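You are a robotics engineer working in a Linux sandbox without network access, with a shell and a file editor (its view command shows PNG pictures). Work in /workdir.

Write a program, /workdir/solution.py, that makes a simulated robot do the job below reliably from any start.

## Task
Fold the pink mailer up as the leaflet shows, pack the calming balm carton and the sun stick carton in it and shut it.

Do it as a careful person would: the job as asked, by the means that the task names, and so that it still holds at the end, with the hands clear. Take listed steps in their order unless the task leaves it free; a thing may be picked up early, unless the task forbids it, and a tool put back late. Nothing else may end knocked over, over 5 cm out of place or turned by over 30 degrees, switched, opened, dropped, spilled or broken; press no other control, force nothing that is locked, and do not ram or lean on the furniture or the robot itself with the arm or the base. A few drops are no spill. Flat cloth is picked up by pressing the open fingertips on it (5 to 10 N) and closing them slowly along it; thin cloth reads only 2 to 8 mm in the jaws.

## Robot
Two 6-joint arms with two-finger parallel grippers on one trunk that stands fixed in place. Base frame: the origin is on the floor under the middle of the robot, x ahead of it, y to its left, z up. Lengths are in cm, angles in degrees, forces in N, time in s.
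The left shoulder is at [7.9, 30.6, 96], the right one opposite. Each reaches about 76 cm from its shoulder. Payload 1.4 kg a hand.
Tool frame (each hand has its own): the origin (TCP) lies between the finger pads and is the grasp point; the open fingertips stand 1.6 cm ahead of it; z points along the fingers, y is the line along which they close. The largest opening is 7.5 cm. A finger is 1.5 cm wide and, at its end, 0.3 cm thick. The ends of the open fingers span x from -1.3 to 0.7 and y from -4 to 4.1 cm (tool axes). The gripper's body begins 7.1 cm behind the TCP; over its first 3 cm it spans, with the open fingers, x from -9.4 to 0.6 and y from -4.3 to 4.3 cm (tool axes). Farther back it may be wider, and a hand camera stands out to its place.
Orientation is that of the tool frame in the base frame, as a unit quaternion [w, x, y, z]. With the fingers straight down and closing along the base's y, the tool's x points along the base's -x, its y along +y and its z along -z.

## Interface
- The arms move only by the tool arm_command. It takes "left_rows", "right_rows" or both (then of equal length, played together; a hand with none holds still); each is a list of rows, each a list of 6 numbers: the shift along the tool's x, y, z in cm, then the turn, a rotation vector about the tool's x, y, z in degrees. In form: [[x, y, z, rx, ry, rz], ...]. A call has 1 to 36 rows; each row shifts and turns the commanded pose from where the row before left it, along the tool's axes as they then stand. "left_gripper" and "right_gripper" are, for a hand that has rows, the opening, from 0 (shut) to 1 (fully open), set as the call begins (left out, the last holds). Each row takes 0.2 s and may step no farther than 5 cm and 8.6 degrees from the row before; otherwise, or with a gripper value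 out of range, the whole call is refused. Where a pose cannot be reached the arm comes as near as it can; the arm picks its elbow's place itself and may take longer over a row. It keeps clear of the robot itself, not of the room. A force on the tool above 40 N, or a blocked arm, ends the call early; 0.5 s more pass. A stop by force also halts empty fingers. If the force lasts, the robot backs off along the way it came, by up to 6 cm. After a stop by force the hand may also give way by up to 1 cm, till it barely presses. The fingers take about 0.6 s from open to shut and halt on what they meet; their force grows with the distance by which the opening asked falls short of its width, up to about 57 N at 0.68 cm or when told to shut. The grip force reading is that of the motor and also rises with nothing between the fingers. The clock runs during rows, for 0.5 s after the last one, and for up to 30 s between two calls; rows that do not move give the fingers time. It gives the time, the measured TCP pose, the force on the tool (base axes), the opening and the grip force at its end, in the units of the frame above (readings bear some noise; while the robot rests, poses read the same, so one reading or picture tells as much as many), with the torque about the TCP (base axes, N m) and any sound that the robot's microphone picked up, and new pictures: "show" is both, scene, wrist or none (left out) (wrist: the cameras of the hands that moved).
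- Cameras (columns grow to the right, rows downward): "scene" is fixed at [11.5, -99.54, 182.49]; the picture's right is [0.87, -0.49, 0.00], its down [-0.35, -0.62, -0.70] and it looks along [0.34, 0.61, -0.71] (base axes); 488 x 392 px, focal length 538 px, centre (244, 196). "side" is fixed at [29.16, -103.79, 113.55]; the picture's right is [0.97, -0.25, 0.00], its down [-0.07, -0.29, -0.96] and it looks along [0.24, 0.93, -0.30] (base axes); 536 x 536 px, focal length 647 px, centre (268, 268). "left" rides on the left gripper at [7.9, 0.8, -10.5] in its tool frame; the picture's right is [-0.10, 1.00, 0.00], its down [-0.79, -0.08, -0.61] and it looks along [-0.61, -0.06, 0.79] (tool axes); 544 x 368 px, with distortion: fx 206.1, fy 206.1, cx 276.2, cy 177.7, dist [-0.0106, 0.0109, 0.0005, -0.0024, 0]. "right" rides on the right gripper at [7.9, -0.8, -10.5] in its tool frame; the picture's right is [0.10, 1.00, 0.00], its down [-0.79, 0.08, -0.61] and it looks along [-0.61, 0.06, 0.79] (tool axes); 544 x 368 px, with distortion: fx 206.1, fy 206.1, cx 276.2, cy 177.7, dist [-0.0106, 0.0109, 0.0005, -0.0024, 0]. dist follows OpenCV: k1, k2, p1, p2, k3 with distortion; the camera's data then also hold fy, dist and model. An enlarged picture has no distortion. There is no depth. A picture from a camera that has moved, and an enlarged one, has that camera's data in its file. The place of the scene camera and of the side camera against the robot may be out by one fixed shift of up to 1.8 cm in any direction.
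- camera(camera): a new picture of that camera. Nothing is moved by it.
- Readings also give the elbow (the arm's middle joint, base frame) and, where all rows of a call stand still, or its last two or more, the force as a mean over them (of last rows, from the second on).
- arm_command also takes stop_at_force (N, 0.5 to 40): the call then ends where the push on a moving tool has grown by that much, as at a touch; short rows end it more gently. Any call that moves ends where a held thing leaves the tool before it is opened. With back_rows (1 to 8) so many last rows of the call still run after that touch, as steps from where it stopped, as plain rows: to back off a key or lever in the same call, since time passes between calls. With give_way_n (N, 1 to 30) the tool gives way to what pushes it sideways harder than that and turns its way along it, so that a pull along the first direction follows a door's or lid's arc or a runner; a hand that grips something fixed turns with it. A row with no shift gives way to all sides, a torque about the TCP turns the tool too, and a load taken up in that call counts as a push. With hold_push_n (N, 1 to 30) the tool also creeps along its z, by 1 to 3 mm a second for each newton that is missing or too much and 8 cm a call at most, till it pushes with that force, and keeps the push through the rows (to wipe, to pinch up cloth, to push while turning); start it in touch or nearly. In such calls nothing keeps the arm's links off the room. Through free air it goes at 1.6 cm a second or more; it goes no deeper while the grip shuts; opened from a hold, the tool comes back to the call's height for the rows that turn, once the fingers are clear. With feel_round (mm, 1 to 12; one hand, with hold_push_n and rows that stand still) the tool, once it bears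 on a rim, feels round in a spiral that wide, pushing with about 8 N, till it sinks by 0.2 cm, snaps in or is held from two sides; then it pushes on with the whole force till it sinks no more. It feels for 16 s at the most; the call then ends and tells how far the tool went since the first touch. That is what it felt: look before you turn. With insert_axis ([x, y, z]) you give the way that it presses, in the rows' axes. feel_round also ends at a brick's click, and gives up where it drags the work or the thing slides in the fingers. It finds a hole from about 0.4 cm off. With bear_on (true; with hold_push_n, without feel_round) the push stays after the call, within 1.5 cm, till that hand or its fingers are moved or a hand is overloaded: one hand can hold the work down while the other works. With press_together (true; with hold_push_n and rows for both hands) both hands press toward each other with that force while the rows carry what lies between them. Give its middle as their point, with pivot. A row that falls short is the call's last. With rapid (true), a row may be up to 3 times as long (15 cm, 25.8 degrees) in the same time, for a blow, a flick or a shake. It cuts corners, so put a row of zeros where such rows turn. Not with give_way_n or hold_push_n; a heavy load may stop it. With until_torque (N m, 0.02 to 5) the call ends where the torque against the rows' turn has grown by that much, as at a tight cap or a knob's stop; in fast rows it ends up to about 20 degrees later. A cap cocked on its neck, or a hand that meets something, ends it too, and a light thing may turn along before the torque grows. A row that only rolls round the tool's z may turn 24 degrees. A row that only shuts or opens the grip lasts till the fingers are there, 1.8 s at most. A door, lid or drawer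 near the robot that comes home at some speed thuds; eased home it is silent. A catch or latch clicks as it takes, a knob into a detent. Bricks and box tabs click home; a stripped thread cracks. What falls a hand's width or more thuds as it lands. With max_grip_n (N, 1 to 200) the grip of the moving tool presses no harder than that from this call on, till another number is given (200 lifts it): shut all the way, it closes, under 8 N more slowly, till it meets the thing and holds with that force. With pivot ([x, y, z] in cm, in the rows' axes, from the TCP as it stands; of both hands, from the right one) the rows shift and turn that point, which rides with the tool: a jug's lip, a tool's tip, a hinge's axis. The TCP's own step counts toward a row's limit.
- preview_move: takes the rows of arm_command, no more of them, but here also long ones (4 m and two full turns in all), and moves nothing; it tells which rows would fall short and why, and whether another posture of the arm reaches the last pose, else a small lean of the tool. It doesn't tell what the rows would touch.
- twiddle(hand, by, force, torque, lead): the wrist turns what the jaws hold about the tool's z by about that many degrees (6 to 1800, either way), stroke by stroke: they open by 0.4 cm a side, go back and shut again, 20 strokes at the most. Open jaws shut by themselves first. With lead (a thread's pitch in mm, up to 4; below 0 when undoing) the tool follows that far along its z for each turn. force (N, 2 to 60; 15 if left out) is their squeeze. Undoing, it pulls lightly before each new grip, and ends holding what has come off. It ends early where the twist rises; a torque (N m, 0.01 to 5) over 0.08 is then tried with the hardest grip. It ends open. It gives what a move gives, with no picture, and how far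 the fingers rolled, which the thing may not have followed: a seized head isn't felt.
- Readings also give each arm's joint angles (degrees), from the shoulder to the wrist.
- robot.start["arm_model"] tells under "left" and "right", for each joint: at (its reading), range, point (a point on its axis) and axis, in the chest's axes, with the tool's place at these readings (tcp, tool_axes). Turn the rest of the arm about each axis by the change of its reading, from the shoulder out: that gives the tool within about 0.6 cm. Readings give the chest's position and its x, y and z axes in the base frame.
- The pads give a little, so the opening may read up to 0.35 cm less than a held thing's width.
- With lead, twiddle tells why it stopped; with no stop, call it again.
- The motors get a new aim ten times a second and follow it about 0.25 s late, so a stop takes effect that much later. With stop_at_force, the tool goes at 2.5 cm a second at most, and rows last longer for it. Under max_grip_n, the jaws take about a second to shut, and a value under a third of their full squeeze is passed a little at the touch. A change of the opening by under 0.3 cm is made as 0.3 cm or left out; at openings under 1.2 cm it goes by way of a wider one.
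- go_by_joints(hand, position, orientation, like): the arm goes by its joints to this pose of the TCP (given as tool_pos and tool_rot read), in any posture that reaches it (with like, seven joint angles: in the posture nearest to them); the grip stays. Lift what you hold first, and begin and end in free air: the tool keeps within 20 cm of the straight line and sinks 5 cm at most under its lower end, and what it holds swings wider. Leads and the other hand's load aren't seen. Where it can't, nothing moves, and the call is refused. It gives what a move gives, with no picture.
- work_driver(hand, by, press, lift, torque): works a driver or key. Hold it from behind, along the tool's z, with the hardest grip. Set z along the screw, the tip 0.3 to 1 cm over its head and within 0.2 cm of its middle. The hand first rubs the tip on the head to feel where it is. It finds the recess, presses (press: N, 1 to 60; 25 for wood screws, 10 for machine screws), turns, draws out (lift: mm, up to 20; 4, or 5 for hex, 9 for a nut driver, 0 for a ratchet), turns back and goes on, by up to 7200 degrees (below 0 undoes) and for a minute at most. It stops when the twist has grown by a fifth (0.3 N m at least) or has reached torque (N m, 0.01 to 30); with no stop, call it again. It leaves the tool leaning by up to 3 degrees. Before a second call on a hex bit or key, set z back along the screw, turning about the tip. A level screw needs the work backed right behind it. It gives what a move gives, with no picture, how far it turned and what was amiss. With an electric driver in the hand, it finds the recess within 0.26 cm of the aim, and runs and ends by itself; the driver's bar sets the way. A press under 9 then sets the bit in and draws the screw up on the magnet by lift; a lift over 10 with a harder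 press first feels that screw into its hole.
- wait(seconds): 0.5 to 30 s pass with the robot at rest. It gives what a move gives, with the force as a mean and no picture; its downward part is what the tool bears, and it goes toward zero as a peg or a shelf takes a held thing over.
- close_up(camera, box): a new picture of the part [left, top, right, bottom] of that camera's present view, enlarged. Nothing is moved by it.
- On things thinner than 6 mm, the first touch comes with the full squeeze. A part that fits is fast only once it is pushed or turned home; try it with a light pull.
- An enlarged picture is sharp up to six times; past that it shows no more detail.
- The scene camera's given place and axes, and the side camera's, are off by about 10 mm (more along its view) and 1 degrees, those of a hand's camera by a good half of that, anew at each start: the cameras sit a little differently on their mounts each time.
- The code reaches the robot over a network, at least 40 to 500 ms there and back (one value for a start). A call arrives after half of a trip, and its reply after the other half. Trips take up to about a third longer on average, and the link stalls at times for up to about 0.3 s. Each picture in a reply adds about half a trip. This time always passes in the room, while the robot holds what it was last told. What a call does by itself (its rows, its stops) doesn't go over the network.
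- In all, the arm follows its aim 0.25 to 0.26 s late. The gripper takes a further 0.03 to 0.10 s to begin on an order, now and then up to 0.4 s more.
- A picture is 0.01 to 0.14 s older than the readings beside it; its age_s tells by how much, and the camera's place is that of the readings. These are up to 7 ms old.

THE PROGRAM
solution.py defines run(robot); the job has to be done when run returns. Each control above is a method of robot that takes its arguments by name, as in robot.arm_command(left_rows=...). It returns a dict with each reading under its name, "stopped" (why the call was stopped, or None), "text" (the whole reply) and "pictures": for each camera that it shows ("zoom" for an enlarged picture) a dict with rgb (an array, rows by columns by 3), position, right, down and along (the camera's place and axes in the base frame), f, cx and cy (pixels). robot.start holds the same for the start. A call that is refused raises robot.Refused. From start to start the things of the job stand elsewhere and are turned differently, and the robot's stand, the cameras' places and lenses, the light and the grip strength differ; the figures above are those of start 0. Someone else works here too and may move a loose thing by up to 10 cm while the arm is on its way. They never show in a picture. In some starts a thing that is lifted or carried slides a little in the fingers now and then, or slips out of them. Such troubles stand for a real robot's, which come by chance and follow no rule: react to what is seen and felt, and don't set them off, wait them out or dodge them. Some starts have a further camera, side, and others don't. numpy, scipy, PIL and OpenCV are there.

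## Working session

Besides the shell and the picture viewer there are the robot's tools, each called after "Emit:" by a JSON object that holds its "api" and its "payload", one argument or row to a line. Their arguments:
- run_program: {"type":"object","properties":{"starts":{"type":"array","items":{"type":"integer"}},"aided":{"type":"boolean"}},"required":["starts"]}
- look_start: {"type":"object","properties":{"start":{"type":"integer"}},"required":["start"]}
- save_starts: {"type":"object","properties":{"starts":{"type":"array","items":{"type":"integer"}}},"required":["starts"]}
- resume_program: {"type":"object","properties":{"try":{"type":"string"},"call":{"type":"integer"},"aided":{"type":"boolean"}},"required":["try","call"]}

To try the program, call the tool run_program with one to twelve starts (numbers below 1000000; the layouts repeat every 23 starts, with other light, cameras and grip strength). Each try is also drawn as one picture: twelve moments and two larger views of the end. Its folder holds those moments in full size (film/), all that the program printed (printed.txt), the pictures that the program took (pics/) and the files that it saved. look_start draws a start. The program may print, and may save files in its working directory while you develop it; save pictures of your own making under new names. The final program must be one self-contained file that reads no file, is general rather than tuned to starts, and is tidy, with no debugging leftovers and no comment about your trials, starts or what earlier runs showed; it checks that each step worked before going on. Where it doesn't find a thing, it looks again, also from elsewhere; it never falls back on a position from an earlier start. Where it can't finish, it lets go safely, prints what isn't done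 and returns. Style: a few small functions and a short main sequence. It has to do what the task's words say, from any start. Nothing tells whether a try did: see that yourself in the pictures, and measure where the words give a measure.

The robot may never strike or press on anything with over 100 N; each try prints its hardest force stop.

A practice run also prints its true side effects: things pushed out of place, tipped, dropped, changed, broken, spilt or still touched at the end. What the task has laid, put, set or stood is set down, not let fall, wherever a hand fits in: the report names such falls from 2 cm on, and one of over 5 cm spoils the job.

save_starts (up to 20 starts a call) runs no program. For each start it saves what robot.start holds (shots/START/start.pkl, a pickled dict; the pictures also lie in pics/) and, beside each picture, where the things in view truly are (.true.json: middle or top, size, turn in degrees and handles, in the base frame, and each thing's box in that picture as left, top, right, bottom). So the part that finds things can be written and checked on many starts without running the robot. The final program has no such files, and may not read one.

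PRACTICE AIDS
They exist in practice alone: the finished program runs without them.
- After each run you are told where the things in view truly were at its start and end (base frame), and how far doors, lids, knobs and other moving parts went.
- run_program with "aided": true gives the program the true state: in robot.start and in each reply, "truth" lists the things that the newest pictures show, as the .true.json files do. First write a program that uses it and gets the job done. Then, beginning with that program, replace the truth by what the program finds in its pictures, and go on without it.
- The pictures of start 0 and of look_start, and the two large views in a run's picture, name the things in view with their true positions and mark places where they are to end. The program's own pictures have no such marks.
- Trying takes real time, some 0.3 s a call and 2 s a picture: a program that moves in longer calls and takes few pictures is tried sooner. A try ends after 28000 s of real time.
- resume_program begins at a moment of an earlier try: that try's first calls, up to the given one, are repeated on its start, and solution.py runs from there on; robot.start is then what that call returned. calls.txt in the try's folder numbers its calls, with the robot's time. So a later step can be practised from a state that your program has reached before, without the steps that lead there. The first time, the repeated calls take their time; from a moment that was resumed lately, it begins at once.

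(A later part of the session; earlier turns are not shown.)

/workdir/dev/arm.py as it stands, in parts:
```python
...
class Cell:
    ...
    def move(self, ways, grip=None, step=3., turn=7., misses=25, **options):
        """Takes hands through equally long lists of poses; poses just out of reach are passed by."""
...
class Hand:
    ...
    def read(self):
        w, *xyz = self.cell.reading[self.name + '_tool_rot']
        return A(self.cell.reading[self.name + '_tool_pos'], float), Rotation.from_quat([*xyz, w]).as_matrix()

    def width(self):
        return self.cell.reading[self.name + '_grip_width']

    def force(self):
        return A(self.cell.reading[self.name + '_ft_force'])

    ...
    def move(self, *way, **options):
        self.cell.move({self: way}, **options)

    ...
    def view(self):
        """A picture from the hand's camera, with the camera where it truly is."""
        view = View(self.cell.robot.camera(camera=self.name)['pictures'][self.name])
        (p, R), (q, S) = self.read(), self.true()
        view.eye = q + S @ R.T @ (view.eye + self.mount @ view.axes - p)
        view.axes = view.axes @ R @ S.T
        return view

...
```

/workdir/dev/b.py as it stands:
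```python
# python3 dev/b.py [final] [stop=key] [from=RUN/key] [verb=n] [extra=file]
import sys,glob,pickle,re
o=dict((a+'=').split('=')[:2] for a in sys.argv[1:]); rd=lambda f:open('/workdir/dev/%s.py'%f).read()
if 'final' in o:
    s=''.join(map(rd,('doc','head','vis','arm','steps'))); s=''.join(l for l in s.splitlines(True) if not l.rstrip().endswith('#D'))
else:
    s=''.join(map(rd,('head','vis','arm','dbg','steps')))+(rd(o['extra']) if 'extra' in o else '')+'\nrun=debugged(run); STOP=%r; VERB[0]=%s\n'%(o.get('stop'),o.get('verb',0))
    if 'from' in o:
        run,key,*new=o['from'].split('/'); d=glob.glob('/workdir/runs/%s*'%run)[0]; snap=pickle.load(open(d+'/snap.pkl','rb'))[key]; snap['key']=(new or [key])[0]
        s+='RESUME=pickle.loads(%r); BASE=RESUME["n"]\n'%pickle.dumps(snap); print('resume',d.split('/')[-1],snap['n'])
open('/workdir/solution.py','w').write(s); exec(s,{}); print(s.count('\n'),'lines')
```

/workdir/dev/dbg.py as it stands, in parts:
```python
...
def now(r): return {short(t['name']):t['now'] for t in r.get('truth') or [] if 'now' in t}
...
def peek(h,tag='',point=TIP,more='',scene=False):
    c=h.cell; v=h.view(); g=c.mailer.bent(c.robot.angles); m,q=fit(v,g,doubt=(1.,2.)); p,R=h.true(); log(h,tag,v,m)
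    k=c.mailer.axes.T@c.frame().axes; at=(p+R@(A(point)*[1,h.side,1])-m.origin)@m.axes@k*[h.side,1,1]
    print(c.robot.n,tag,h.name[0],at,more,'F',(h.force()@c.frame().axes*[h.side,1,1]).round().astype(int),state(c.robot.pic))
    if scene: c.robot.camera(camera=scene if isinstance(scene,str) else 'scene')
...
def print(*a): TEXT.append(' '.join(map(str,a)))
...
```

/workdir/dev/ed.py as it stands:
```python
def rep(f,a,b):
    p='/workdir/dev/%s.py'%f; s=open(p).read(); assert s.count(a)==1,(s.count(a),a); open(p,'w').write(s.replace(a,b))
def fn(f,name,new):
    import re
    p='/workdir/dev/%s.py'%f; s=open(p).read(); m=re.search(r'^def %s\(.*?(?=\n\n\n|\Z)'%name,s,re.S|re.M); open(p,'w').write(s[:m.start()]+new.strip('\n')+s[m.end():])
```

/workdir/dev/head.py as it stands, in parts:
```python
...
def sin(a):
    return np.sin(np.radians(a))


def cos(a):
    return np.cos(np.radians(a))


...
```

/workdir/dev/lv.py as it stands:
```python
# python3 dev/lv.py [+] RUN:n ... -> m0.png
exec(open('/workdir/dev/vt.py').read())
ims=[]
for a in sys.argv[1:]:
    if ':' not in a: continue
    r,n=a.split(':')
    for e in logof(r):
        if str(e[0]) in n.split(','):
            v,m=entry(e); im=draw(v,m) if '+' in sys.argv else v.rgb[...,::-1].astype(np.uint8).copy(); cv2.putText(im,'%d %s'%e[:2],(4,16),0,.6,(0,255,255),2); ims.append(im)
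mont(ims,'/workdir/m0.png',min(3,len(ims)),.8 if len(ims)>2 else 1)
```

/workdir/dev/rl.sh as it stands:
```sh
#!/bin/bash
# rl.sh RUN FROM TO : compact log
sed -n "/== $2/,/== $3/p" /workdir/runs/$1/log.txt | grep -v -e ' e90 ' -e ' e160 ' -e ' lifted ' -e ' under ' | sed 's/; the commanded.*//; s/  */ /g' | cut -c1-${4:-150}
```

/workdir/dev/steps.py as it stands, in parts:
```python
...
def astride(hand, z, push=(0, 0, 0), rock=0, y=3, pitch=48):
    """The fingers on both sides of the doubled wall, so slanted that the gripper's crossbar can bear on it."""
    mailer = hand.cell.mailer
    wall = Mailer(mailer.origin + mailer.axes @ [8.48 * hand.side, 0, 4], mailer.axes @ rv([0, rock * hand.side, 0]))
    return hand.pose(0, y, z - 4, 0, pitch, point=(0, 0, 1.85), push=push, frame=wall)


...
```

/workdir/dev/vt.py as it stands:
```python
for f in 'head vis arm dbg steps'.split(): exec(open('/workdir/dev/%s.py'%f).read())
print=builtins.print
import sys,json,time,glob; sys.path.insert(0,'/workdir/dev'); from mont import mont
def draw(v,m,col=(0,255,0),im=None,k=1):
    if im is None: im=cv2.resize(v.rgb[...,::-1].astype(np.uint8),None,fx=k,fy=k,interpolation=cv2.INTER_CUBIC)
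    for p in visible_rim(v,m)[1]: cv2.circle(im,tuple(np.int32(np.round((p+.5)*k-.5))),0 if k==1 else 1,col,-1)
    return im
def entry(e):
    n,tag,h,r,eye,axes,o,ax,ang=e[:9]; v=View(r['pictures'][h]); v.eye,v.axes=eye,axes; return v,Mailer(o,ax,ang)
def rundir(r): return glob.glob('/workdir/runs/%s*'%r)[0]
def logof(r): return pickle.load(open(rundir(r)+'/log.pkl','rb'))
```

Emit:
{"api": "resume_program", "payload": {
  "try": "080_start28",
  "call": 263,
  "aided": true
}}

```text
start 28: the program ran to its end; ended at 480 s after 14 calls; force stops 1, the hardest at 41 N; side effects: care box front is still touched; care box right side is still touched; care box right inner is still touched; picture: runs/081_start28/film.png
truly, at the start (base frame, cm): pink mailer middle [47.1, 16.5, 74.1], turned -56.0 degrees; calming balm carton middle [41.2, 46.6, 74.9], turned -137.0 degrees; pink mailer inside top [47.4, 16.7, 74.3], turned -56.0 degrees; sun stick carton middle [50.8, -9.3, 74.9], turned 66.0 degrees; pink mailer left inner wall middle [36.5, 32.2, 74.1], turned to 0.0 degrees (shut 90.0, open 0.0); pink mailer left front ear middle [33.8, 20.8, 74.1], turned to -0.0 degrees (shut 90.0, open 0.0); pink mailer left wall top middle [38.5, 29.4, 74.1], turned to 0.0 degrees (shut 90.0, open 0.0); pink mailer left outer wall middle [40.4, 26.5, 74.1], turned to -0.0 degrees (shut 90.0, open 0.0); pink mailer left back ear middle [48.2, 30.5, 74.1], turned to 0.0 degrees (shut 90.0, open 0.0); pink mailer front wall middle [39.8, 11.6, 74.1], turned to 0.0 degrees (shut 90.0, open 0.0); pink mailer back wall middle [54.4, 21.4, 74.1], turned to -0.0 degrees (shut 90.0, open 0.0); pink mailer left lid wing middle [56.0, 34.6, 74.1], turned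 to 0.0 degrees (shut 90.0, open 0.0); pink mailer right front ear middle [46.1, 2.5, 74.1], turned to -0.0 degrees (shut 90.0, open 0.0); pink mailer lid middle [61.6, 26.2, 74.1], turned to -0.0 degrees (shut 90.0, open 0.0); pink mailer right outer wall middle [53.8, 6.5, 74.1], turned to -0.0 degrees (shut 90.0, open 0.0)
truly, at the end (base frame, cm): pink mailer middle [42.6, 1.4, 74.2], turned -87.0 degrees; calming balm carton middle [43.9, 46.6, 74.9], turned 88.0 degrees; pink mailer inside top [43.0, 1.4, 74.4], turned -87.0 degrees; sun stick carton middle [44.0, -47.0, 74.9], turned 87.0 degrees; pink mailer right outer wall middle [43.1, -7.4, 77.4], turned to 90.0 degrees (shut 90.0, open 0.0); pink mailer right inner wall middle [43.1, -6.6, 77.7], turned to 112.0 degrees (shut 90.0, open 0.0); pink mailer right back ear middle [46.2, -6.9, 77.2], turned to 89.6 degrees (shut 90.0, open 0.0); pink mailer right wall top middle [43.1, -7.0, 80.7], turned to 65.8 degrees (shut 90.0, open 0.0); pink mailer right front ear middle [40.0, -7.2, 77.3], turned to 89.8 degrees (shut 90.0, open 0.0); pink mailer left front ear middle [36.3, 12.1, 77.2], turned to 0.0 degrees (shut 90.0, open 0.0); pink mailer front wall middle [37.0, 1.1, 77.4], turned to 90.3 degrees (shut 90.0, open 0.0); pink mailer left outer wall middle [41.9, 13.4, 74.2], turned to 0.3 degrees (shut 90.0, open 0.0); pink mailer back wall middle [48.2, 1.8, 77.3], turned to 91.3 degrees (shut 90.0, open 0.0); pink mailer right lid wing middle [51.8, -8.0, 85.1], turned to -1.4 degrees (shut 90.0, open 0.0); pink mailer left wall top middle [41.7, 16.9, 74.2], turned to 0.0 degrees (shut 90.0, open 0.0); pink mailer left back ear middle [48.0, 12.7, 77.2], turned to -10.8 degrees (shut 90.0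, open 0.0)
truly, parts that move: pink mailer left inner wall turns from 90 (shut) to 0 (open) degrees: 0 at the start, 0 to 0 on the way, 0 at the end; pink mailer left front ear turns from 90 (shut) to 0 (open) degrees: -0 at the start, -0 to -0 on the way, 0 at the end; pink mailer left wall top turns from 90 (shut) to 0 (open) degrees: 0 at the start, 0 to 0 on the way, 0 at the end; pink mailer left outer wall turns from 90 (shut) to 0 (open) degrees: -0 at the start, -0 to 0.3 on the way, 0.3 at the end; pink mailer left back ear turns from 90 (shut) to 0 (open) degrees: 0 at the start, -38.8 to 3.3 on the way, -10.8 at the end; pink mailer front wall turns from 90 (shut) to 0 (open) degrees: 0 at the start, 0 to 91.4 on the way, 90.3 at the end; pink mailer back wall turns from 90 (shut) to 0 (open) degrees: -0 at the start, -0 to 91.4 on the way, 91.3 at the end; pink mailer left lid wing turns from 90 (shut) to 0 (open) degrees: 0 at the start, 0 to 0.1 on the way, 0.1 at the end
== latch_side.1 263 t462
265 eased r [8.4 2.4 3.2] (1.29, 2.1) F [-2  0  0] # M42.2,1.5 y-86 t0 rW=59
267 down r [8.9 3.3 2.3] (1.05, 1.7) F [ 1 -2  3] 
269 f6 r [9.1 3.  1.8] (1.05, 1.1) F [ 1  0 10] # rW=63 rI=116
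271 f12 r [8.6 2.9 1.5] (1.09, 2.7) F [ 5 -6 26] # rW=69 rI=110
273 f16 r [9.4 2.4 1.1] (1.09, 4.3) F [  7 -10  34] 
  !! 274 latch_side stopped in row 1 (right hand): the force on the tool passed its limit at 41 N (the readings are from []
close_side: stopped in row 1 (right hand): the force on the tool passed its limit at 41 N (the readings are from after the stop); the commanded pose is now the measured one
  FAILED [('close_side', 1130), ('g', 651), ('latch_side', 1383), ('move', 480), ('move', 384)]
277  t=478 F=90 B=91 rFE=90 lBE=-11 rBE=90 rO=90 rW=66 rI=112 # M42.6,1.4 y-87 t0 F=
```

```bash
cd /workdir
cat > dev/x4.py <<'E'

MAXFAIL=1
def latch_side(hand):
    cell = hand.cell
    def pk(t): peek(hand, t, (0, 0, 1.85), (hand.width(), cell.reading[hand.name + '_finger_force'], cell.reading[hand.name + '_moment']))
    hand.move(hand.aim, hand.aim, grip=1.05, max_grip_n=200)
    hand.move(astride(hand, 1.3, (0,0,-7)), step=.4); pk('down')
    for f,rock,g in ((7,-6,None),(7,-9,1.5),(7,-13,2.0),(10,-13,None),(13,-13,None),(13,-13,2.5)):
        hand.move(astride(hand, 1.3, (0,0,-f), rock), step=.4, turn=2, grip=g); pk('f%d r%d'%(f,rock))
    raise Halt
E
python3 dev/b.py extra=x4 verb=1 from=080_start28/pinch_side.1/latch_side.1
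```

```text
resume 080_start28 263
1383 lines
```

Emit:
{"api": "resume_program", "payload": {
  "try": "080_start28",
  "call": 263,
  "aided": true
}}

```text
start 28: the program ran to its end; ended at 483 s after 15 calls; force stops 0; side effects: care box front is still touched; care box right side is still touched; care box right inner is still touched; care box right roll is still touched; picture: runs/082_start28/film.png
truly, at the start (base frame, cm): pink mailer middle [47.1, 16.5, 74.1], turned -56.0 degrees; calming balm carton middle [41.2, 46.6, 74.9], turned -137.0 degrees; pink mailer inside top [47.4, 16.7, 74.3], turned -56.0 degrees; sun stick carton middle [50.8, -9.3, 74.9], turned 66.0 degrees; pink mailer left inner wall middle [36.5, 32.2, 74.1], turned to 0.0 degrees (shut 90.0, open 0.0); pink mailer left front ear middle [33.8, 20.8, 74.1], turned to -0.0 degrees (shut 90.0, open 0.0); pink mailer left wall top middle [38.5, 29.4, 74.1], turned to 0.0 degrees (shut 90.0, open 0.0); pink mailer left outer wall middle [40.4, 26.5, 74.1], turned to -0.0 degrees (shut 90.0, open 0.0); pink mailer left back ear middle [48.2, 30.5, 74.1], turned to 0.0 degrees (shut 90.0, open 0.0); pink mailer front wall middle [39.8, 11.6, 74.1], turned to 0.0 degrees (shut 90.0, open 0.0); pink mailer back wall middle [54.4, 21.4, 74.1], turned to -0.0 degrees (shut 90.0, open 0.0); pink mailer left lid wing middle [56.0, 34.6, 74.1], turned to 0.0 degrees (shut 90.0, open 0.0); pink mailer right front ear middle [46.1, 2.5, 74.1], turned to -0.0 degrees (shut 90.0, open 0.0); pink mailer lid middle [61.6, 26.2, 74.1], turned to -0.0 degrees (shut 90.0, open 0.0); pink mailer right outer wall middle [53.8, 6.5, 74.1], turned to -0.0 degrees (shut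 90.0, open 0.0)
truly, at the end (base frame, cm): pink mailer middle [42.2, 1.4, 74.1], turned -86.0 degrees; calming balm carton middle [43.9, 46.6, 74.9], turned 88.0 degrees; pink mailer inside top [42.6, 1.5, 74.3], turned -86.0 degrees; sun stick carton middle [44.0, -47.0, 74.9], turned 87.0 degrees; pink mailer right outer wall middle [42.8, -7.4, 77.3], turned to 89.7 degrees (shut 90.0, open 0.0); pink mailer right inner wall middle [42.8, -6.5, 77.6], turned to 104.1 degrees (shut 90.0, open 0.0); pink mailer right back ear middle [45.9, -6.8, 77.1], turned to 89.5 degrees (shut 90.0, open 0.0); pink mailer right wall top middle [42.8, -7.1, 80.6], turned to 70.6 degrees (shut 90.0, open 0.0); pink mailer right front ear middle [39.7, -7.3, 77.1], turned to 89.5 degrees (shut 90.0, open 0.0); pink mailer left front ear middle [35.9, 12.0, 77.2], turned to 0.0 degrees (shut 90.0, open 0.0); pink mailer front wall middle [36.7, 1.1, 77.3], turned to 91.3 degrees (shut 90.0, open 0.0); pink mailer left outer wall middle [41.4, 13.4, 74.2], turned to 0.1 degrees (shut 90.0, open 0.0); pink mailer back wall middle [47.8, 1.8, 77.3], turned to 91.3 degrees (shut 90.0, open 0.0); pink mailer right lid wing middle [51.4, -8.0, 85.1], turned to -1.4 degrees (shut 90.0, open 0.0); pink mailer left wall top middle [41.2, 16.9, 74.2], turned to 0.0 degrees (shut 90.0, open 0.0); pink mailer left back ear middle [47.5, 12.8, 77.2], turned to -10.8 degrees (shut 90.0, open 0.0)
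truly, parts that move: pink mailer left inner wall turns from 90 (shut) to 0 (open) degrees: 0 at the start, 0 to 0 on the way, 0 at the end; pink mailer left front ear turns from 90 (shut) to 0 (open) degrees: -0 at the start, -0 to -0 on the way, 0 at the end; pink mailer left wall top turns from 90 (shut) to 0 (open) degrees: 0 at the start, 0 to 0 on the way, 0 at the end; pink mailer left outer wall turns from 90 (shut) to 0 (open) degrees: -0 at the start, -0 to 0.1 on the way, 0.1 at the end; pink mailer left back ear turns from 90 (shut) to 0 (open) degrees: 0 at the start, -10.8 to 0 on the way, -10.8 at the end; pink mailer front wall turns from 90 (shut) to 0 (open) degrees: 0 at the start, 0 to 91.4 on the way, 91.3 at the end; pink mailer back wall turns from 90 (shut) to 0 (open) degrees: -0 at the start, -0 to 91.4 on the way, 91.3 at the end; pink mailer left lid wing turns from 90 (shut) to 0 (open) degrees: 0 at the start, 0 to 0 on the way, 0 at the end
== latch_side.1 263 t462
266 down r [8.7 2.9 1.6] (1.05, 1.4, [-0.02, 0.54, 0.04]) F [ 2 -3 12] # M42.2,1.5 y-86 t0 rW=68 rI=111
268 f7 r-6 r [8.9 2.9 1.6] (1.13, 6.3, [0.4, 0.59, 0.35]) F [ 3 -3 13] 
270 f7 r-9 r [9.1 2.9 1.6] (1.4, 7.4, [0.45, 0.7, 0.29]) F [ 3 -2 13] 
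272 f7 r-13 r [9.6 2.8 1.7] (1.76, 5.8, [0.32, 0.48, 0.23]) F [ 3 -3 13] 
274 f10 r-13 r [9.6 2.8 1.4] (2.03, 3.1, [0.14, 0.68, 0.02]) F [ 0 -2 17] 
276 f13 r-13 r [9.7 2.9 1.4] (2.03, 4.9, [0.19, 0.96, -0.11]) F [ 0 -4 23] 
278 f13 r-13 r [9.8 2.8 1.5] (1.91, 21.5, [0.84, 1.14, -0.06]) F [ 1 -6 25] # rW=71 rI=104
```

```bash
cd /workdir
cat > dev/x4.py <<'E'

MAXFAIL=1
def latch_side(hand):
    cell = hand.cell
    def pk(t):
        hand.view(); d=now(cell.robot.pic); O,W,I=d.get('rO',90),d.get('rW',0),d.get('rI',0)
        print(t,O,W,I,'foot %.2f %.2f'%(8.83+6.3*cos(O)+.69*cos(O+W)+6.4*cos(O+W+I),.15+6.3*sin(O)+.69*sin(O+W)+6.4*sin(O+W+I)),hand.width(), cell.reading[hand.name + '_finger_force'], cell.reading[hand.name + '_moment'],hand.force())
    pk('start')
    hand.move(hand.aim, hand.aim, grip=1.3, max_grip_n=200); pk('1.3')
    hand.move(astride(hand, 2.1), step=.5); pk('down')
    hand.move(hand.aim, hand.aim, grip=.88); pk('.88')
    for f,rock,g in ((5,0,None),(8,0,None),(11,0,None),(11,-4,None),(14,-4,None),(14,-8,None),(16,-8,None),(16,0,None),(16,5,None)):
        hand.move(astride(hand, 1.3, (0,0,-f), rock), step=.4, turn=2, grip=g); pk('f%d r%d'%(f,rock))
    raise Halt
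E
python3 dev/b.py extra=x4 verb=1 from=080_start28/pinch_side.1/latch_side.1
```

```text
resume 080_start28 263
1387 lines
```

Emit:
{"api": "resume_program", "payload": {
  "try": "080_start28",
  "call": 263,
  "aided": true
}}

```text
start 28: the program ran to its end; ended at 492 s after 25 calls; force stops 0; side effects: care box front is still touched; care box right side is still touched; care box right inner is still touched; care box right roll is still touched; picture: runs/083_start28/film.png
truly, at the start (base frame, cm): pink mailer middle [47.1, 16.5, 74.1], turned -56.0 degrees; calming balm carton middle [41.2, 46.6, 74.9], turned -137.0 degrees; pink mailer inside top [47.4, 16.7, 74.3], turned -56.0 degrees; sun stick carton middle [50.8, -9.3, 74.9], turned 66.0 degrees; pink mailer left inner wall middle [36.5, 32.2, 74.1], turned to 0.0 degrees (shut 90.0, open 0.0); pink mailer left front ear middle [33.8, 20.8, 74.1], turned to -0.0 degrees (shut 90.0, open 0.0); pink mailer left wall top middle [38.5, 29.4, 74.1], turned to 0.0 degrees (shut 90.0, open 0.0); pink mailer left outer wall middle [40.4, 26.5, 74.1], turned to -0.0 degrees (shut 90.0, open 0.0); pink mailer left back ear middle [48.2, 30.5, 74.1], turned to 0.0 degrees (shut 90.0, open 0.0); pink mailer front wall middle [39.8, 11.6, 74.1], turned to 0.0 degrees (shut 90.0, open 0.0); pink mailer back wall middle [54.4, 21.4, 74.1], turned to -0.0 degrees (shut 90.0, open 0.0); pink mailer left lid wing middle [56.0, 34.6, 74.1], turned to 0.0 degrees (shut 90.0, open 0.0); pink mailer right front ear middle [46.1, 2.5, 74.1], turned to -0.0 degrees (shut 90.0, open 0.0); pink mailer lid middle [61.6, 26.2, 74.1], turned to -0.0 degrees (shut 90.0, open 0.0); pink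 mailer right outer wall middle [53.8, 6.5, 74.1], turned to -0.0 degrees (shut 90.0, open 0.0)
truly, at the end (base frame, cm): pink mailer middle [42.3, 1.7, 74.2], turned -85.0 degrees; calming balm carton middle [43.9, 46.6, 74.9], turned 88.0 degrees; pink mailer inside top [42.7, 1.7, 74.3], turned -85.0 degrees; sun stick carton middle [44.0, -47.0, 74.9], turned 87.0 degrees; pink mailer right back ear middle [46.0, -6.6, 77.1], turned to 89.5 degrees (shut 90.0, open 0.0); pink mailer right outer wall middle [43.0, -7.2, 77.3], turned to 89.6 degrees (shut 90.0, open 0.0); pink mailer right inner wall middle [42.9, -6.5, 77.4], turned to 97.6 degrees (shut 90.0, open 0.0); pink mailer right wall top middle [42.9, -6.8, 80.5], turned to 82.7 degrees (shut 90.0, open 0.0); pink mailer right front ear middle [39.9, -7.1, 77.1], turned to 89.5 degrees (shut 90.0, open 0.0); pink mailer left front ear middle [35.8, 12.2, 77.2], turned to 0.0 degrees (shut 90.0, open 0.0); pink mailer front wall middle [36.7, 1.2, 77.3], turned to 91.2 degrees (shut 90.0, open 0.0); pink mailer left outer wall middle [41.3, 13.6, 74.2], turned to 0.1 degrees (shut 90.0, open 0.0); pink mailer back wall middle [47.8, 2.1, 77.3], turned to 91.2 degrees (shut 90.0, open 0.0); pink mailer right lid wing middle [51.6, -7.7, 85.1], turned to -1.4 degrees (shut 90.0, open 0.0); pink mailer left wall top middle [41.1, 17.1, 74.2], turned to -0.0 degrees (shut 90.0, open 0.0); pink mailer left back ear middle [47.4, 13.1, 77.2], turned to -10.9 degrees (shut 90.0, open 0.0)
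truly, parts that move: pink mailer left inner wall turns from 90 (shut) to 0 (open) degrees: 0 at the start, 0 to 0 on the way, 0 at the end; pink mailer left front ear turns from 90 (shut) to 0 (open) degrees: -0 at the start, -0 to -0 on the way, 0 at the end; pink mailer left wall top turns from 90 (shut) to 0 (open) degrees: 0 at the start, 0 to 0 on the way, -0 at the end; pink mailer left outer wall turns from 90 (shut) to 0 (open) degrees: -0 at the start, -0 to 0.1 on the way, 0.1 at the end; pink mailer left back ear turns from 90 (shut) to 0 (open) degrees: 0 at the start, -10.9 to 0 on the way, -10.9 at the end; pink mailer front wall turns from 90 (shut) to 0 (open) degrees: 0 at the start, 0 to 91.4 on the way, 91.2 at the end; pink mailer back wall turns from 90 (shut) to 0 (open) degrees: -0 at the start, -0 to 91.4 on the way, 91.2 at the end; pink mailer left lid wing turns from 90 (shut) to 0 (open) degrees: 0 at the start, 0 to 0 on the way, 0 at the end
== latch_side.1 263 t462
start 90.3 61.9 117.8 foot 8.19 0.37 0.86 20.0 [-0.14, 0.11, 0.13] [-0.6 -0.6  1.7]
1.3 90.0 60.0 114.0 foot 7.56 0.43 1.29 0.7 [-0.03, 0.09, 0.03] [-0.4 -1.3  1.2]
down 90.0 59.8 114.5 foot 7.60 0.43 1.29 0.8 [-0.04, 0.02, 0.03] [-1.3 -0.2  1.9]
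  !! 269 latch_side stopped in row 2 (right hand): the held thing left the tool; the commanded pose is now the measured  []
.88 90.4 60.4 119.2 foot 8.18 0.39 0.9 14.3 [-0.1, -0.01, 0.07] [ 0.6 -0.4 -0.1]
f5 r0 90.4 61.0 118.6 foot 8.18 0.38 0.94 6.3 [-0.13, -0.05, 0.09] [-0.9 -0.8  7.6]
f8 r0 90.2 65.8 114.1 foot 8.19 0.33 0.94 7.0 [-0.05, 0.28, 0.15] [-2.1 -2.2 13. ]
f11 r0 90.1 68.3 111.7 foot 8.19 0.30 0.94 7.3 [0.23, 0.97, 0.25] [-3.5 -4.8 21.8]
f11 r-4 90.0 69.5 110.5 foot 8.18 0.29 0.97 10.2 [0.5, 1.16, 0.42] [-2.4 -4.9 20.8]
f14 r-4 90.4 70.5 109.6 foot 8.19 0.28 0.97 25.8 [0.94, 1.16, 0.42] [-6.6 -6.6 27. ]
f14 r-8 90.4 76.5 103.7 foot 8.18 0.21 1.09 22.9 [1.2, 0.78, 0.33] [-8.5 -6.9 27.2]
  ~ 283 heard: click, click
f16 r-8 90.4 79.5 100.8 foot 8.18 0.17 1.21 28.7 [1.51, 0.68, 0.58] [-10.6  -7.7  33.9]
f16 r0 89.8 81.4 98.9 foot 8.18 0.16 0.97 9.7 [-0.23, 1.52, -0.51] [-6.3 -3.2 31.9]
f16 r5 89.6 82.7 97.7 foot 8.19 0.14 0.97 9.0 [-0.97, 2.33, -0.75] [-4.8 -1.3 34.4]
```

```bash
cd /workdir
python3 - <<'E'
exec(open('dev/ed.py').read())
rep('x4',"""    pk('start')
    hand.move(hand.aim, hand.aim, grip=1.3, max_grip_n=200); pk('1.3')
    hand.move(astride(hand, 2.1), step=.5); pk('down')
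    hand.move(hand.aim, hand.aim, grip=.88); pk('.88')
    for f,rock,g in ((5,0,None),(8,0,None),(11,0,None),(11,-4,None),(14,-4,None),(14,-8,None),(16,-8,None),(16,0,None),(16,5,None)):
        hand.move(astride(hand, 1.3, (0,0,-f), rock), step=.4, turn=2, grip=g); pk('f%d r%d'%(f,rock))
""","""    hand.move(astride(hand, 2.1), step=.5, grip=1.3, max_grip_n=200)
    hand.move(hand.aim, hand.aim, grip=.88); pk('.88')
    for f,rock,g,h in ((13,0,None,0),(13,-5,None,0),(13,-5,1.3,0),(13,-5,2.4,0),(13,-5,None,3),(13,-5,None,6),(13,-5,None,9),(15,-5,None,9)):
        hand.move(astride(hand, 1.3, (-h,0,-f), rock), step=.4, turn=2, grip=g); pk('f%d r%d h%d'%(f,rock,h))
""")
E
python3 dev/b.py extra=x4 verb=1 from=080_start28/pinch_side.1/latch_side.1
```

```text
resume 080_start28 263
1385 lines
```

Emit:
{"api": "resume_program", "payload": {
  "try": "080_start28",
  "call": 263,
  "aided": true
}}

```text
start 28: the program ran to its end; ended at 490 s after 19 calls; force stops 0; side effects: care box front is still touched; care box right side is still touched; care box right roll is still touched; picture: runs/084_start28/film.png
truly, at the start (base frame, cm): pink mailer middle [47.1, 16.5, 74.1], turned -56.0 degrees; calming balm carton middle [41.2, 46.6, 74.9], turned -137.0 degrees; pink mailer inside top [47.4, 16.7, 74.3], turned -56.0 degrees; sun stick carton middle [50.8, -9.3, 74.9], turned 66.0 degrees; pink mailer left inner wall middle [36.5, 32.2, 74.1], turned to 0.0 degrees (shut 90.0, open 0.0); pink mailer left front ear middle [33.8, 20.8, 74.1], turned to -0.0 degrees (shut 90.0, open 0.0); pink mailer left wall top middle [38.5, 29.4, 74.1], turned to 0.0 degrees (shut 90.0, open 0.0); pink mailer left outer wall middle [40.4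, 26.5, 74.1], turned to -0.0 degrees (shut 90.0, open 0.0); pink mailer left back ear middle [48.2, 30.5, 74.1], turned to 0.0 degrees (shut 90.0, open 0.0); pink mailer front wall middle [39.8, 11.6, 74.1], turned to 0.0 degrees (shut 90.0, open 0.0); pink mailer back wall middle [54.4, 21.4, 74.1], turned to -0.0 degrees (shut 90.0, open 0.0); pink mailer left lid wing middle [56.0, 34.6, 74.1], turned to 0.0 degrees (shut 90.0, open 0.0); pink mailer right front ear middle [46.1, 2.5, 74.1], turned to -0.0 degrees (shut 90.0, open 0.0); pink mailer lid middle [61.6, 26.2, 74.1], turned to -0.0 degrees (shut 90.0, open 0.0); pink mailer right outer wall middle [53.8, 6.5, 74.1], turned to -0.0 degrees (shut 90.0, open 0.0)
truly, at the end (base frame, cm): pink mailer middle [42.3, 1.6, 74.1], turned -86.0 degrees; calming balm carton middle [43.9, 46.6, 74.9], turned 88.0 degrees; pink mailer inside top [42.7, 1.6, 74.3], turned -86.0 degrees; sun stick carton middle [44.0, -47.0, 74.9], turned 87.0 degrees; pink mailer right inner wall middle [42.9, -6.5, 77.3], turned to 85.9 degrees (shut 90.0, open 0.0); pink mailer right outer wall middle [43.0, -7.2, 77.3], turned to 90.4 degrees (shut 90.0, open 0.0); pink mailer right back ear middle [46.0, -6.6, 77.1], turned to 90.0 degrees (shut 90.0, open 0.0); pink mailer right wall top middle [42.9, -6.8, 80.4], turned to 94.1 degrees (shut 90.0, open 0.0); pink mailer right front ear middle [39.9, -7.1, 77.1], turned to 90.0 degrees (shut 90.0, open 0.0); pink mailer left front ear middle [35.9, 12.1, 77.2], turned to 0.0 degrees (shut 90.0, open 0.0); pink mailer front wall middle [36.7, 1.2, 77.3], turned to 91.2 degrees (shut 90.0, open 0.0); pink mailer left outer wall middle [41.4, 13.6, 74.2], turned to 0.1 degrees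 (shut 90.0, open 0.0); pink mailer back wall middle [47.9, 2.0, 77.3], turned to 91.1 degrees (shut 90.0, open 0.0); pink mailer right lid wing middle [51.6, -7.7, 85.1], turned to -1.4 degrees (shut 90.0, open 0.0); pink mailer left wall top middle [41.1, 17.0, 74.2], turned to -0.0 degrees (shut 90.0, open 0.0); pink mailer left back ear middle [47.5, 13.0, 77.2], turned to -10.8 degrees (shut 90.0, open 0.0)
truly, parts that move: pink mailer left inner wall turns from 90 (shut) to 0 (open) degrees: 0 at the start, 0 to 0 on the way, 0 at the end; pink mailer left front ear turns from 90 (shut) to 0 (open) degrees: -0 at the start, -0 to -0 on the way, 0 at the end; pink mailer left wall top turns from 90 (shut) to 0 (open) degrees: 0 at the start, 0 to 0 on the way, -0 at the end; pink mailer left outer wall turns from 90 (shut) to 0 (open) degrees: -0 at the start, -0 to 0.1 on the way, 0.1 at the end; pink mailer left back ear turns from 90 (shut) to 0 (open) degrees: 0 at the start, -10.8 to 0 on the way, -10.8 at the end; pink mailer front wall turns from 90 (shut) to 0 (open) degrees: 0 at the start, 0 to 91.4 on the way, 91.2 at the end; pink mailer back wall turns from 90 (shut) to 0 (open) degrees: -0 at the start, -0 to 91.4 on the way, 91.1 at the end; pink mailer left lid wing turns from 90 (shut) to 0 (open) degrees: 0 at the start, 0 to 0 on the way, 0 at the end
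== latch_side.1 263 t462
  !! 265 latch_side stopped in row 2 (right hand): the held thing left the tool; the commanded pose is now the measured  []
.88 90.0 58.7 115.5 foot 7.59 0.44 0.9 14.0 [-0.14, -0.03, 0.09] [-0.8  0.6 -0.4]
  ~ 267 heard: click, click
f13 r0 h0 90.0 88.4 92.0 foot 8.18 0.07 0.94 4.4 [-0.1, 0.79, -0.17] [-7.5 -3.7 27.6]
f13 r-5 h0 90.4 93.6 86.8 foot 8.19 0.00 1.05 15.8 [0.81, 0.85, 0.33] [-7.8 -5.8 28.3]
f13 r-5 h0 90.4 94.2 85.4 foot 8.10 -0.01 1.33 4.1 [0.27, 1.21, 0.05] [-8.7 -4.4 28.6]
f13 r-5 h0 89.6 94.9 85.1 foot 8.14 -0.00 2.46 0.5 [-0.28, 1.08, -0.19] [-4.8 -1.  24.9]
f13 r-5 h3 90.2 94.4 85.7 foot 8.15 -0.01 2.46 2.0 [-0.19, 1.07, -0.39] [-5.2 -2.1 24.2]
f13 r-5 h6 90.4 94.2 85.9 foot 8.15 -0.01 2.5 3.9 [-0.02, 0.91, -0.26] [-4.8 -6.4 22.4]
f13 r-5 h9 90.4 94.1 85.9 foot 8.14 -0.00 2.54 5.0 [-0.01, 0.88, -0.23] [ -4.6 -10.2  21.8]
f15 r-5 h9 90.4 94.1 85.9 foot 8.14 -0.00 2.54 5.4 [-0.04, 0.95, -0.13] [-3.4 -9.7 25. ]
```

```bash
cd /workdir && python3 - <<'E'
exec(open('dev/ed.py').read())
rep('x4',"""    hand.move(astride(hand, 2.1), step=.5, grip=1.3, max_grip_n=200)
    hand.move(hand.aim, hand.aim, grip=.88); pk('.88')
    for f,rock,g,h in ((13,0,None,0),(13,-5,None,0),(13,-5,1.3,0),(13,-5,2.4,0),(13,-5,None,3),(13,-5,None,6),(13,-5,None,9),(15,-5,None,9)):
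""","""    hand.view()
    hand.move(hand.aim, hand.aim, grip=1.3, max_grip_n=200); hand.view()
    hand.move(astride(hand, 2.1), step=.5); hand.view()
    hand.move(hand.aim, hand.aim, grip=.88); pk('.88')
    for f,rock,g,h in ((5,0,None,0),(8,0,None,0),(11,0,None,0),(11,-4,None,0),(14,-4,None,0),(14,-8,None,0),(14,-6,2.4,0),(14,-6,None,3),(14,-6,None,6),(14,-6,None,9),(14,-12,None,9)):
""")
E
python3 dev/b.py extra=x4 verb=1 from=080_start28/pinch_side.1/latch_side.1
```

```text
resume 080_start28 263
1387 lines
```

Emit:
{"api": "resume_program", "payload": {
  "try": "080_start28",
  "call": 263,
  "aided": true
}}

```text
start 28: the program ran to its end; ended at 496 s after 29 calls; force stops 0; side effects: care box front is still touched; care box right side is still touched; care box right roll is still touched; picture: runs/085_start28/film.png
truly, at the start (base frame, cm): pink mailer middle [47.1, 16.5, 74.1], turned -56.0 degrees; calming balm carton middle [41.2, 46.6, 74.9], turned -137.0 degrees; pink mailer inside top [47.4, 16.7, 74.3], turned -56.0 degrees; sun stick carton middle [50.8, -9.3, 74.9], turned 66.0 degrees; pink mailer left inner wall middle [36.5, 32.2, 74.1], turned to 0.0 degrees (shut 90.0, open 0.0); pink mailer left front ear middle [33.8, 20.8, 74.1], turned to -0.0 degrees (shut 90.0, open 0.0); pink mailer left wall top middle [38.5, 29.4, 74.1], turned to 0.0 degrees (shut 90.0, open 0.0); pink mailer left outer wall middle [40.4, 26.5, 74.1], turned to -0.0 degrees (shut 90.0, open 0.0); pink mailer left back ear middle [48.2, 30.5, 74.1], turned to 0.0 degrees (shut 90.0, open 0.0); pink mailer front wall middle [39.8, 11.6, 74.1], turned to 0.0 degrees (shut 90.0, open 0.0); pink mailer back wall middle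 [54.4, 21.4, 74.1], turned to -0.0 degrees (shut 90.0, open 0.0); pink mailer left lid wing middle [56.0, 34.6, 74.1], turned to 0.0 degrees (shut 90.0, open 0.0); pink mailer right front ear middle [46.1, 2.5, 74.1], turned to -0.0 degrees (shut 90.0, open 0.0); pink mailer lid middle [61.6, 26.2, 74.1], turned to -0.0 degrees (shut 90.0, open 0.0); pink mailer right outer wall middle [53.8, 6.5, 74.1], turned to -0.0 degrees (shut 90.0, open 0.0)
truly, at the end (base frame, cm): pink mailer middle [42.3, 1.6, 74.1], turned -86.0 degrees; calming balm carton middle [43.9, 46.6, 74.9], turned 88.0 degrees; pink mailer inside top [42.7, 1.7, 74.3], turned -86.0 degrees; sun stick carton middle [44.0, -47.0, 74.9], turned 87.0 degrees; pink mailer right back ear middle [46.0, -6.6, 77.1], turned to 90.0 degrees (shut 90.0, open 0.0); pink mailer right inner wall middle [42.9, -6.5, 77.3], turned to 86.3 degrees (shut 90.0, open 0.0); pink mailer right outer wall middle [43.0, -7.1, 77.3], turned to 90.4 degrees (shut 90.0, open 0.0); pink mailer right wall top middle [43.0, -6.8, 80.4], turned to 94.0 degrees (shut 90.0, open 0.0); pink mailer right front ear middle [39.9, -7.1, 77.1], turned to 90.0 degrees (shut 90.0, open 0.0); pink mailer left front ear middle [36.0, 12.2, 77.2], turned to 0.0 degrees (shut 90.0, open 0.0); pink mailer front wall middle [36.8, 1.2, 77.3], turned to 91.2 degrees (shut 90.0, open 0.0); pink mailer back wall middle [47.9, 2.1, 77.3], turned to 91.2 degrees (shut 90.0, open 0.0); pink mailer left outer wall middle [41.5, 13.6, 74.2], turned to 0.1 degrees (shut 90.0, open 0.0); pink mailer right lid wing middle [51.6, -7.7, 85.1], turned to -1.4 degrees (shut 90.0, open 0.0); pink mailer left wall top middle [41.2, 17.1, 74.2], turned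 to -0.0 degrees (shut 90.0, open 0.0); pink mailer left back ear middle [47.6, 13.0, 77.2], turned to -10.8 degrees (shut 90.0, open 0.0)
truly, parts that move: pink mailer left inner wall turns from 90 (shut) to 0 (open) degrees: 0 at the start, 0 to 0 on the way, 0 at the end; pink mailer left front ear turns from 90 (shut) to 0 (open) degrees: -0 at the start, -0 to -0 on the way, 0 at the end; pink mailer left wall top turns from 90 (shut) to 0 (open) degrees: 0 at the start, 0 to 0 on the way, -0 at the end; pink mailer left outer wall turns from 90 (shut) to 0 (open) degrees: -0 at the start, -0 to 0.1 on the way, 0.1 at the end; pink mailer left back ear turns from 90 (shut) to 0 (open) degrees: 0 at the start, -10.8 to 0 on the way, -10.8 at the end; pink mailer front wall turns from 90 (shut) to 0 (open) degrees: 0 at the start, 0 to 91.4 on the way, 91.2 at the end; pink mailer back wall turns from 90 (shut) to 0 (open) degrees: -0 at the start, -0 to 91.4 on the way, 91.2 at the end; pink mailer left lid wing turns from 90 (shut) to 0 (open) degrees: 0 at the start, 0 to 0 on the way, 0 at the end
== latch_side.1 263 t462
  !! 269 latch_side stopped in row 2 (right hand): the held thing left the tool; the commanded pose is now the measured  []
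.88 90.4 60.2 119.4 foot 8.18 0.39 0.9 14.3 [-0.11, 0.03, 0.06] [ 0.6 -0.5  0.2]
f5 r0 h0 90.4 60.9 118.7 foot 8.18 0.38 0.94 7.1 [-0.12, -0.06, 0.13] [-1.6 -1.6  8.5]
f8 r0 h0 90.2 66.3 113.6 foot 8.19 0.33 0.94 7.6 [-0.07, 0.04, 0.13] [-4.6 -4.  15. ]
f11 r0 h0 90.1 68.2 111.7 foot 8.18 0.31 0.94 7.7 [0.16, 0.48, 0.28] [-5.7 -6.1 21.8]
f11 r-4 h0 90.0 69.4 110.6 foot 8.18 0.29 0.97 10.6 [0.53, 1.18, 0.54] [-3.7 -5.7 23.8]
f14 r-4 h0 90.0 69.9 110.1 foot 8.18 0.29 1.01 13.3 [0.73, 0.89, 0.48] [-7.6 -7.1 27.7]
  ~ 281 heard: click, click
f14 r-8 h0 90.4 80.2 100.1 foot 8.18 0.16 1.13 27.7 [1.48, 0.43, 0.66] [-9.5 -8.4 27. ]
f14 r-6 h0 90.4 88.5 91.9 foot 8.19 0.06 2.46 1.1 [-0.19, 0.97, -0.43] [-4.   0.1 25.5]
f14 r-6 h3 90.4 91.2 89.2 foot 8.19 0.03 2.46 2.3 [-0.09, 0.89, -0.33] [-3.6 -2.2 23.2]
f14 r-6 h6 90.4 92.1 88.3 foot 8.19 0.02 2.5 3.5 [0.03, 0.75, -0.37] [-3.2 -6.7 21. ]
f14 r-6 h9 90.4 93.0 87.4 foot 8.19 0.01 2.54 4.8 [0.06, 0.55, -0.26] [-3.6 -9.4 21. ]
f14 r-12 h9 90.4 94.0 86.3 foot 8.18 -0.00 2.5 4.9 [0.11, 0.71, -0.41] [-2.6 -6.3 21.7]
```

```bash
cd /workdir
python3 dev/lv.py + 077_start29:203,204,220 077_start25:289,290 077_start26:175; grep -h ' e90 ' runs/077_start2[59]/log.txt | sed 's/  */ /g' | cut -c1-100 | head -8
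```

```text
187 e90 r [9.5 3.5 2.4] F [1 1 0] # B=89 rBE=77
195 e90 r [ 9. -1.7 2.2] F [ 0 -1 -1] # rFE=88
288 e90 l [10.2 3.2 1.5] F [2 0 0] # lBE=66
296 e90 l [10. -1.8 2.1] F [ 1 -1 1] # lFE=71
202 e90 r [9.6 3.2 2. ] F [1 1 0] # B=88 rBE=67
210 e90 r [ 9.6 -1. 1.8] F [ 2 2 -1] # rFE=81
218 e90 r [9.3 2.4 2. ] F [ 1 2 -2] # rBE=76
263 e90 r [ 9.6 -1.3 2.2] F [0 0 1] # M41.5,0.1 y-86 t0 rO=6 rW=12 rI=-0
```

View /workdir/m0.png

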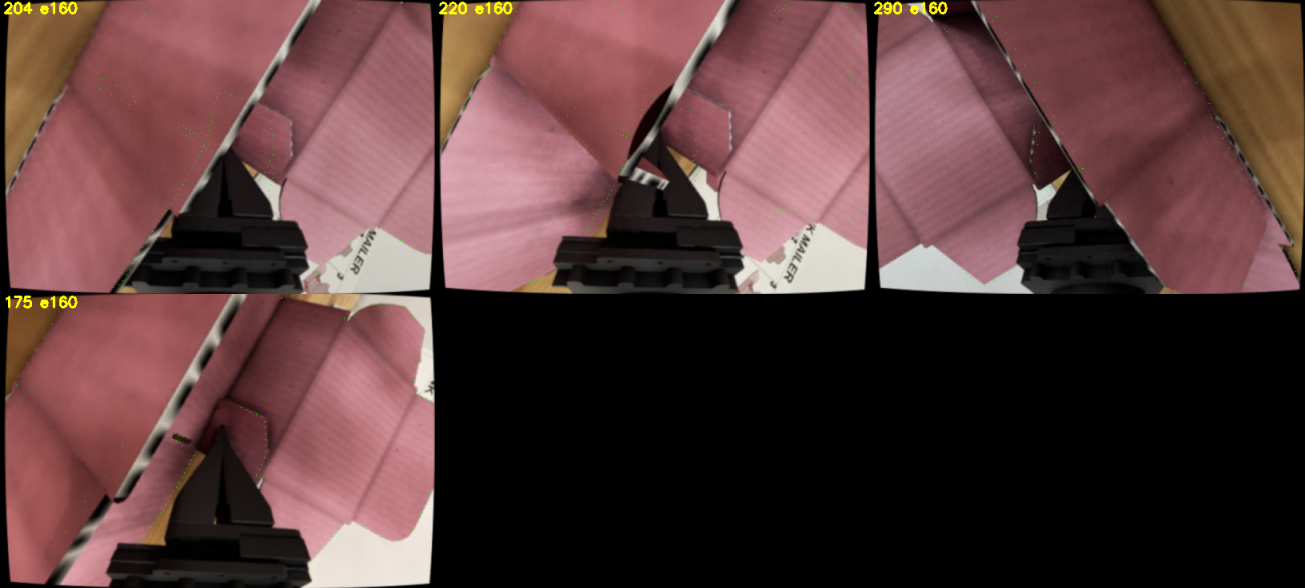

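```bash
cd /workdir && dev/rl.sh 077_start24 pack.1 XXX 140; echo; dev/rl.sh 077_start31 fold_wings.1 XXX 140
```

```text
== pack.1 324 t552
328 cal miss 0.20 err [ 1. -0.6] 0 (0, 25)
 in hand [-0.2 0.3 -0.7] 0.17072346475044164 4.16
335 pack l q0.60 d0.4,0 
337 set l [ 2.9 -0.3 1.2] F [0 0 0] 
340 cal miss 0.57 err [2.8 0.3] -1 (0, 25)
== pack.2 341 t584
 in hand [ 0.2 0.3 -0.7] 0.11008168511750187 3.56
354 set r [3.1 0. 1.3] F [ 1 -1 1] 
357 sun miss 0.42 err [ 1.8 -0.2] 1 (0, 25)
== crease_tuck.1 358 t615
 gauge F 94(91) L -29(-31)
367 held l [ 2.8 -6. 4. ] F [ 2 -3 12] # M40.2,0.5 y-90 t0 
 gauge L -33(-31) T 22(22)
377 see_lid r q0.79 d1.3,1 T~57 # M41.5,0.7 y-88 t0 F=88 L=13
 gauge L 13(13) T 57(22)
== fold_wings.1 381 t672
383 see_wings r q0.83 d2.0,1 # L=4 T=52
 gauge L 2(4) lG 9(0) rG 2(-1)
 gauge F 90(89) L 2(4)
393 held l [ 2.8 -5.6 4.9] F [ 5 -3 15] # M40.8,0.9 y-88 t2 L=1
 gauge L -1(1) T 57(52)
398 pinched r [11.4 5.6 13.2] 0.23 F [0 0 0] # rG=3
403 see_lid r q0.77 d0.2,1 rG~38 # L=-2
 gauge L -4(-2) T 53(52)
405 fold_wing r q0.84 d0.8,2 # rG=39
 gauge L -2(-2) rG 38(39)
414 flat r [ 4.4 5.1 12.7] 0.67 F [3 1 0] # M40.9,0.8 y-88 t1 L=2 rG=172
421 see_wings r q0.83 d1.5,0 # M40.8,0.8 y-88 t0 L=-1 rG=97
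 gauge L -3(-1) lG 5(0) rG 96(97)
424 hold r q0.83 d1.3,1 # B=90
 gauge F 90(89) L -4(-1)
431 held r [ 3. -5.7 5. ] F [ 3 0 15] # M40.9,-0.3 y-90 t1 
 gauge L -2(-1) T 53(51)
436 pinched l [11.5 5.3 12.9] 0.25 F [ 0 -1 0] # M41.0,-0.3 y-91 t1 L=1 lG=7
 gauge L -4(1) T 51(51)
443 fold_wing l q0.71 d1.3,1 L~-8 # lG=37
 gauge L -8(1) lG 34(37)
453 flat l [ 4.6 6.2 12.7] 0.68 F [ 3 -1 1] # M41.1,-0.3 y-91 t0 T=49 lG=172
460 see_wings r q0.87 d1.3,2 # lG=96
 gauge L -2(1) lG 94(96) rG 96(97)
== shut_lid.1 461 t848
 gauge L -2(1) T 50(49)
 gauge L -1(1) T 51(49)
475 steer_tuck r q0.53 d0.6,2 T~79 # L=16 T=52
 gauge L 16(16) T 79(52)
480 steer_tuck r q0.35 d0.2,1 T~95 # L=28
shut_lid: the mailer is not to be seen
 FAILED [('shut_lid', 1297), ('steer_tuck', 1282), ('look', 547)]
483 t=876 F=89 B=91 L=28 T=51 lG=96 rG=96 lBE=90 rBE=90 lO=90 lW=90 lI=90 rW=89 
496 find_mailer l q0.70 d1.7,4 T~95 L~45 # M38.1,-0.2 y-90 t0 
498 see_lid l q0.77 d1.3,2 # L=4
 gauge L 4(4) T 49(52)
501 see_lid r q0.88 d2.2,3 
 gauge L 5(4) T 51(52)
508 steer_tuck r q0.85 d0.2,1 # L=36 T=67
 gauge L 35(36) T 68(67)
512 steer_tuck r q0.91 d1.1,1 # M38.9,0.0 y-90 t0 L=47 T=88
 gauge L 48(47) T 88(88)
525 off r [ 0.1 -4.3 8.6] F [-2 2 0] # M38.6,-0.2 y-92 t0 L=88 T=92
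 gauge L 88(88) T 85(92)
534 see_top r q0.92 d0.1,0 # L=91 T=88
 gauge L 88(91) T 85(88)
538 t=962 lG=96 rG=96 lFE=90 rFE=90 lBE=90 rBE=90 lO=90 lW=90 lI=90 rO=90 rW=89 rI=90 
The mailer is packed and shut.

== fold_wings.1 424 t827
426 see_wings r q0.83 d0.4,2 # M41.4,-0.1 y-91 t0 L=-0 T=55
 gauge L 1(-0) lG 2(-1) rG 2(-2)
 gauge F 94(90) L 1(-0)
436 held l [ 3.3 -5.7 4.6] F [ 2 -2 11] # M41.1,0.2 y-89 t0 
 gauge L -1(-1) T 56(55)
441 pinched r [11.8 5.5 13.1] 0.24 F [ 1 -1 -1] # rG=2
446 see_lid r q0.85 d0.1,1 rG~38 # B=90
 gauge L -2(-1) T 56(55)
448 fold_wing r q0.80 d0.8,0 # rG=37
 gauge L -4(-1) rG 34(37)
458 flat r [ 4.4 5.8 12.6] 0.71 F [ 3 -2 2] # rG=172
465 see_wings r q0.79 d0.6,1 rG~115 # L=-3 rG=98
 gauge L -5(-3) lG 2(-1) rG 115(98)
 gauge F 90(90) L -6(-3)
475 held r [ 3.1 -5.7 4.5] F [ 4 -2 14] # M40.7,-0.7 y-89 t0 
477 see_lid l q0.73 d1.3,3 rG~115 
 gauge L -6(-3) T 57(54)
480 pinched l [11.6 5.7 12.9] 0.24 F [0 1 1] # F=90 L=-2 lG=1
485 see_lid l q0.69 d0.2,0 rG~115 lG~38 # M40.8,-0.4 y-87 t0 
 gauge L -2(-2) T 53(54)
487 fold_wing l q0.86 d0.4,1 rG~115 # M40.8,-0.4 y-88 t0 lG=36
 gauge L -3(-2) lG 36(36)
497 flat l [ 4.6 5.4 12.5] 0.71 F [2 2 0] # T=52 lG=172
504 see_wings r q0.79 d1.4,2 rG~110 # lG=98 rW=82
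 gauge L -3(-3) lG 97(98) rG 110(98)
== shut_lid.1 505 t1016
 gauge L -4(-3) T 52(52)
 gauge L -3(-3) T 53(52)
517 steer_tuck r q0.89 d0.5,0 rG~110 # L=30 T=76
 gauge L 31(30) T 77(76)
521 steer_tuck r q0.78 d0.1,0 rG~110 # L=44 T=97
 gauge L 45(44) T 98(97)
532 off r [ 1. -4.7 8.7] F [-1 0 -1] # M40.2,-0.4 y-90 t0 B=91 L=85 T=94
 gauge L 86(85) T 86(94)
542 see_top r q0.91 d0.0,0 rG~110 # L=91 T=88
 gauge L 88(91) T 85(88)
546 t=1085 lG=97 rG=97 lFE=90 rFE=90 lBE=90 rBE=90 lO=90 lW=90 lI=90 rO=90 rW=82 rI=97 
The mailer is packed and shut.
```

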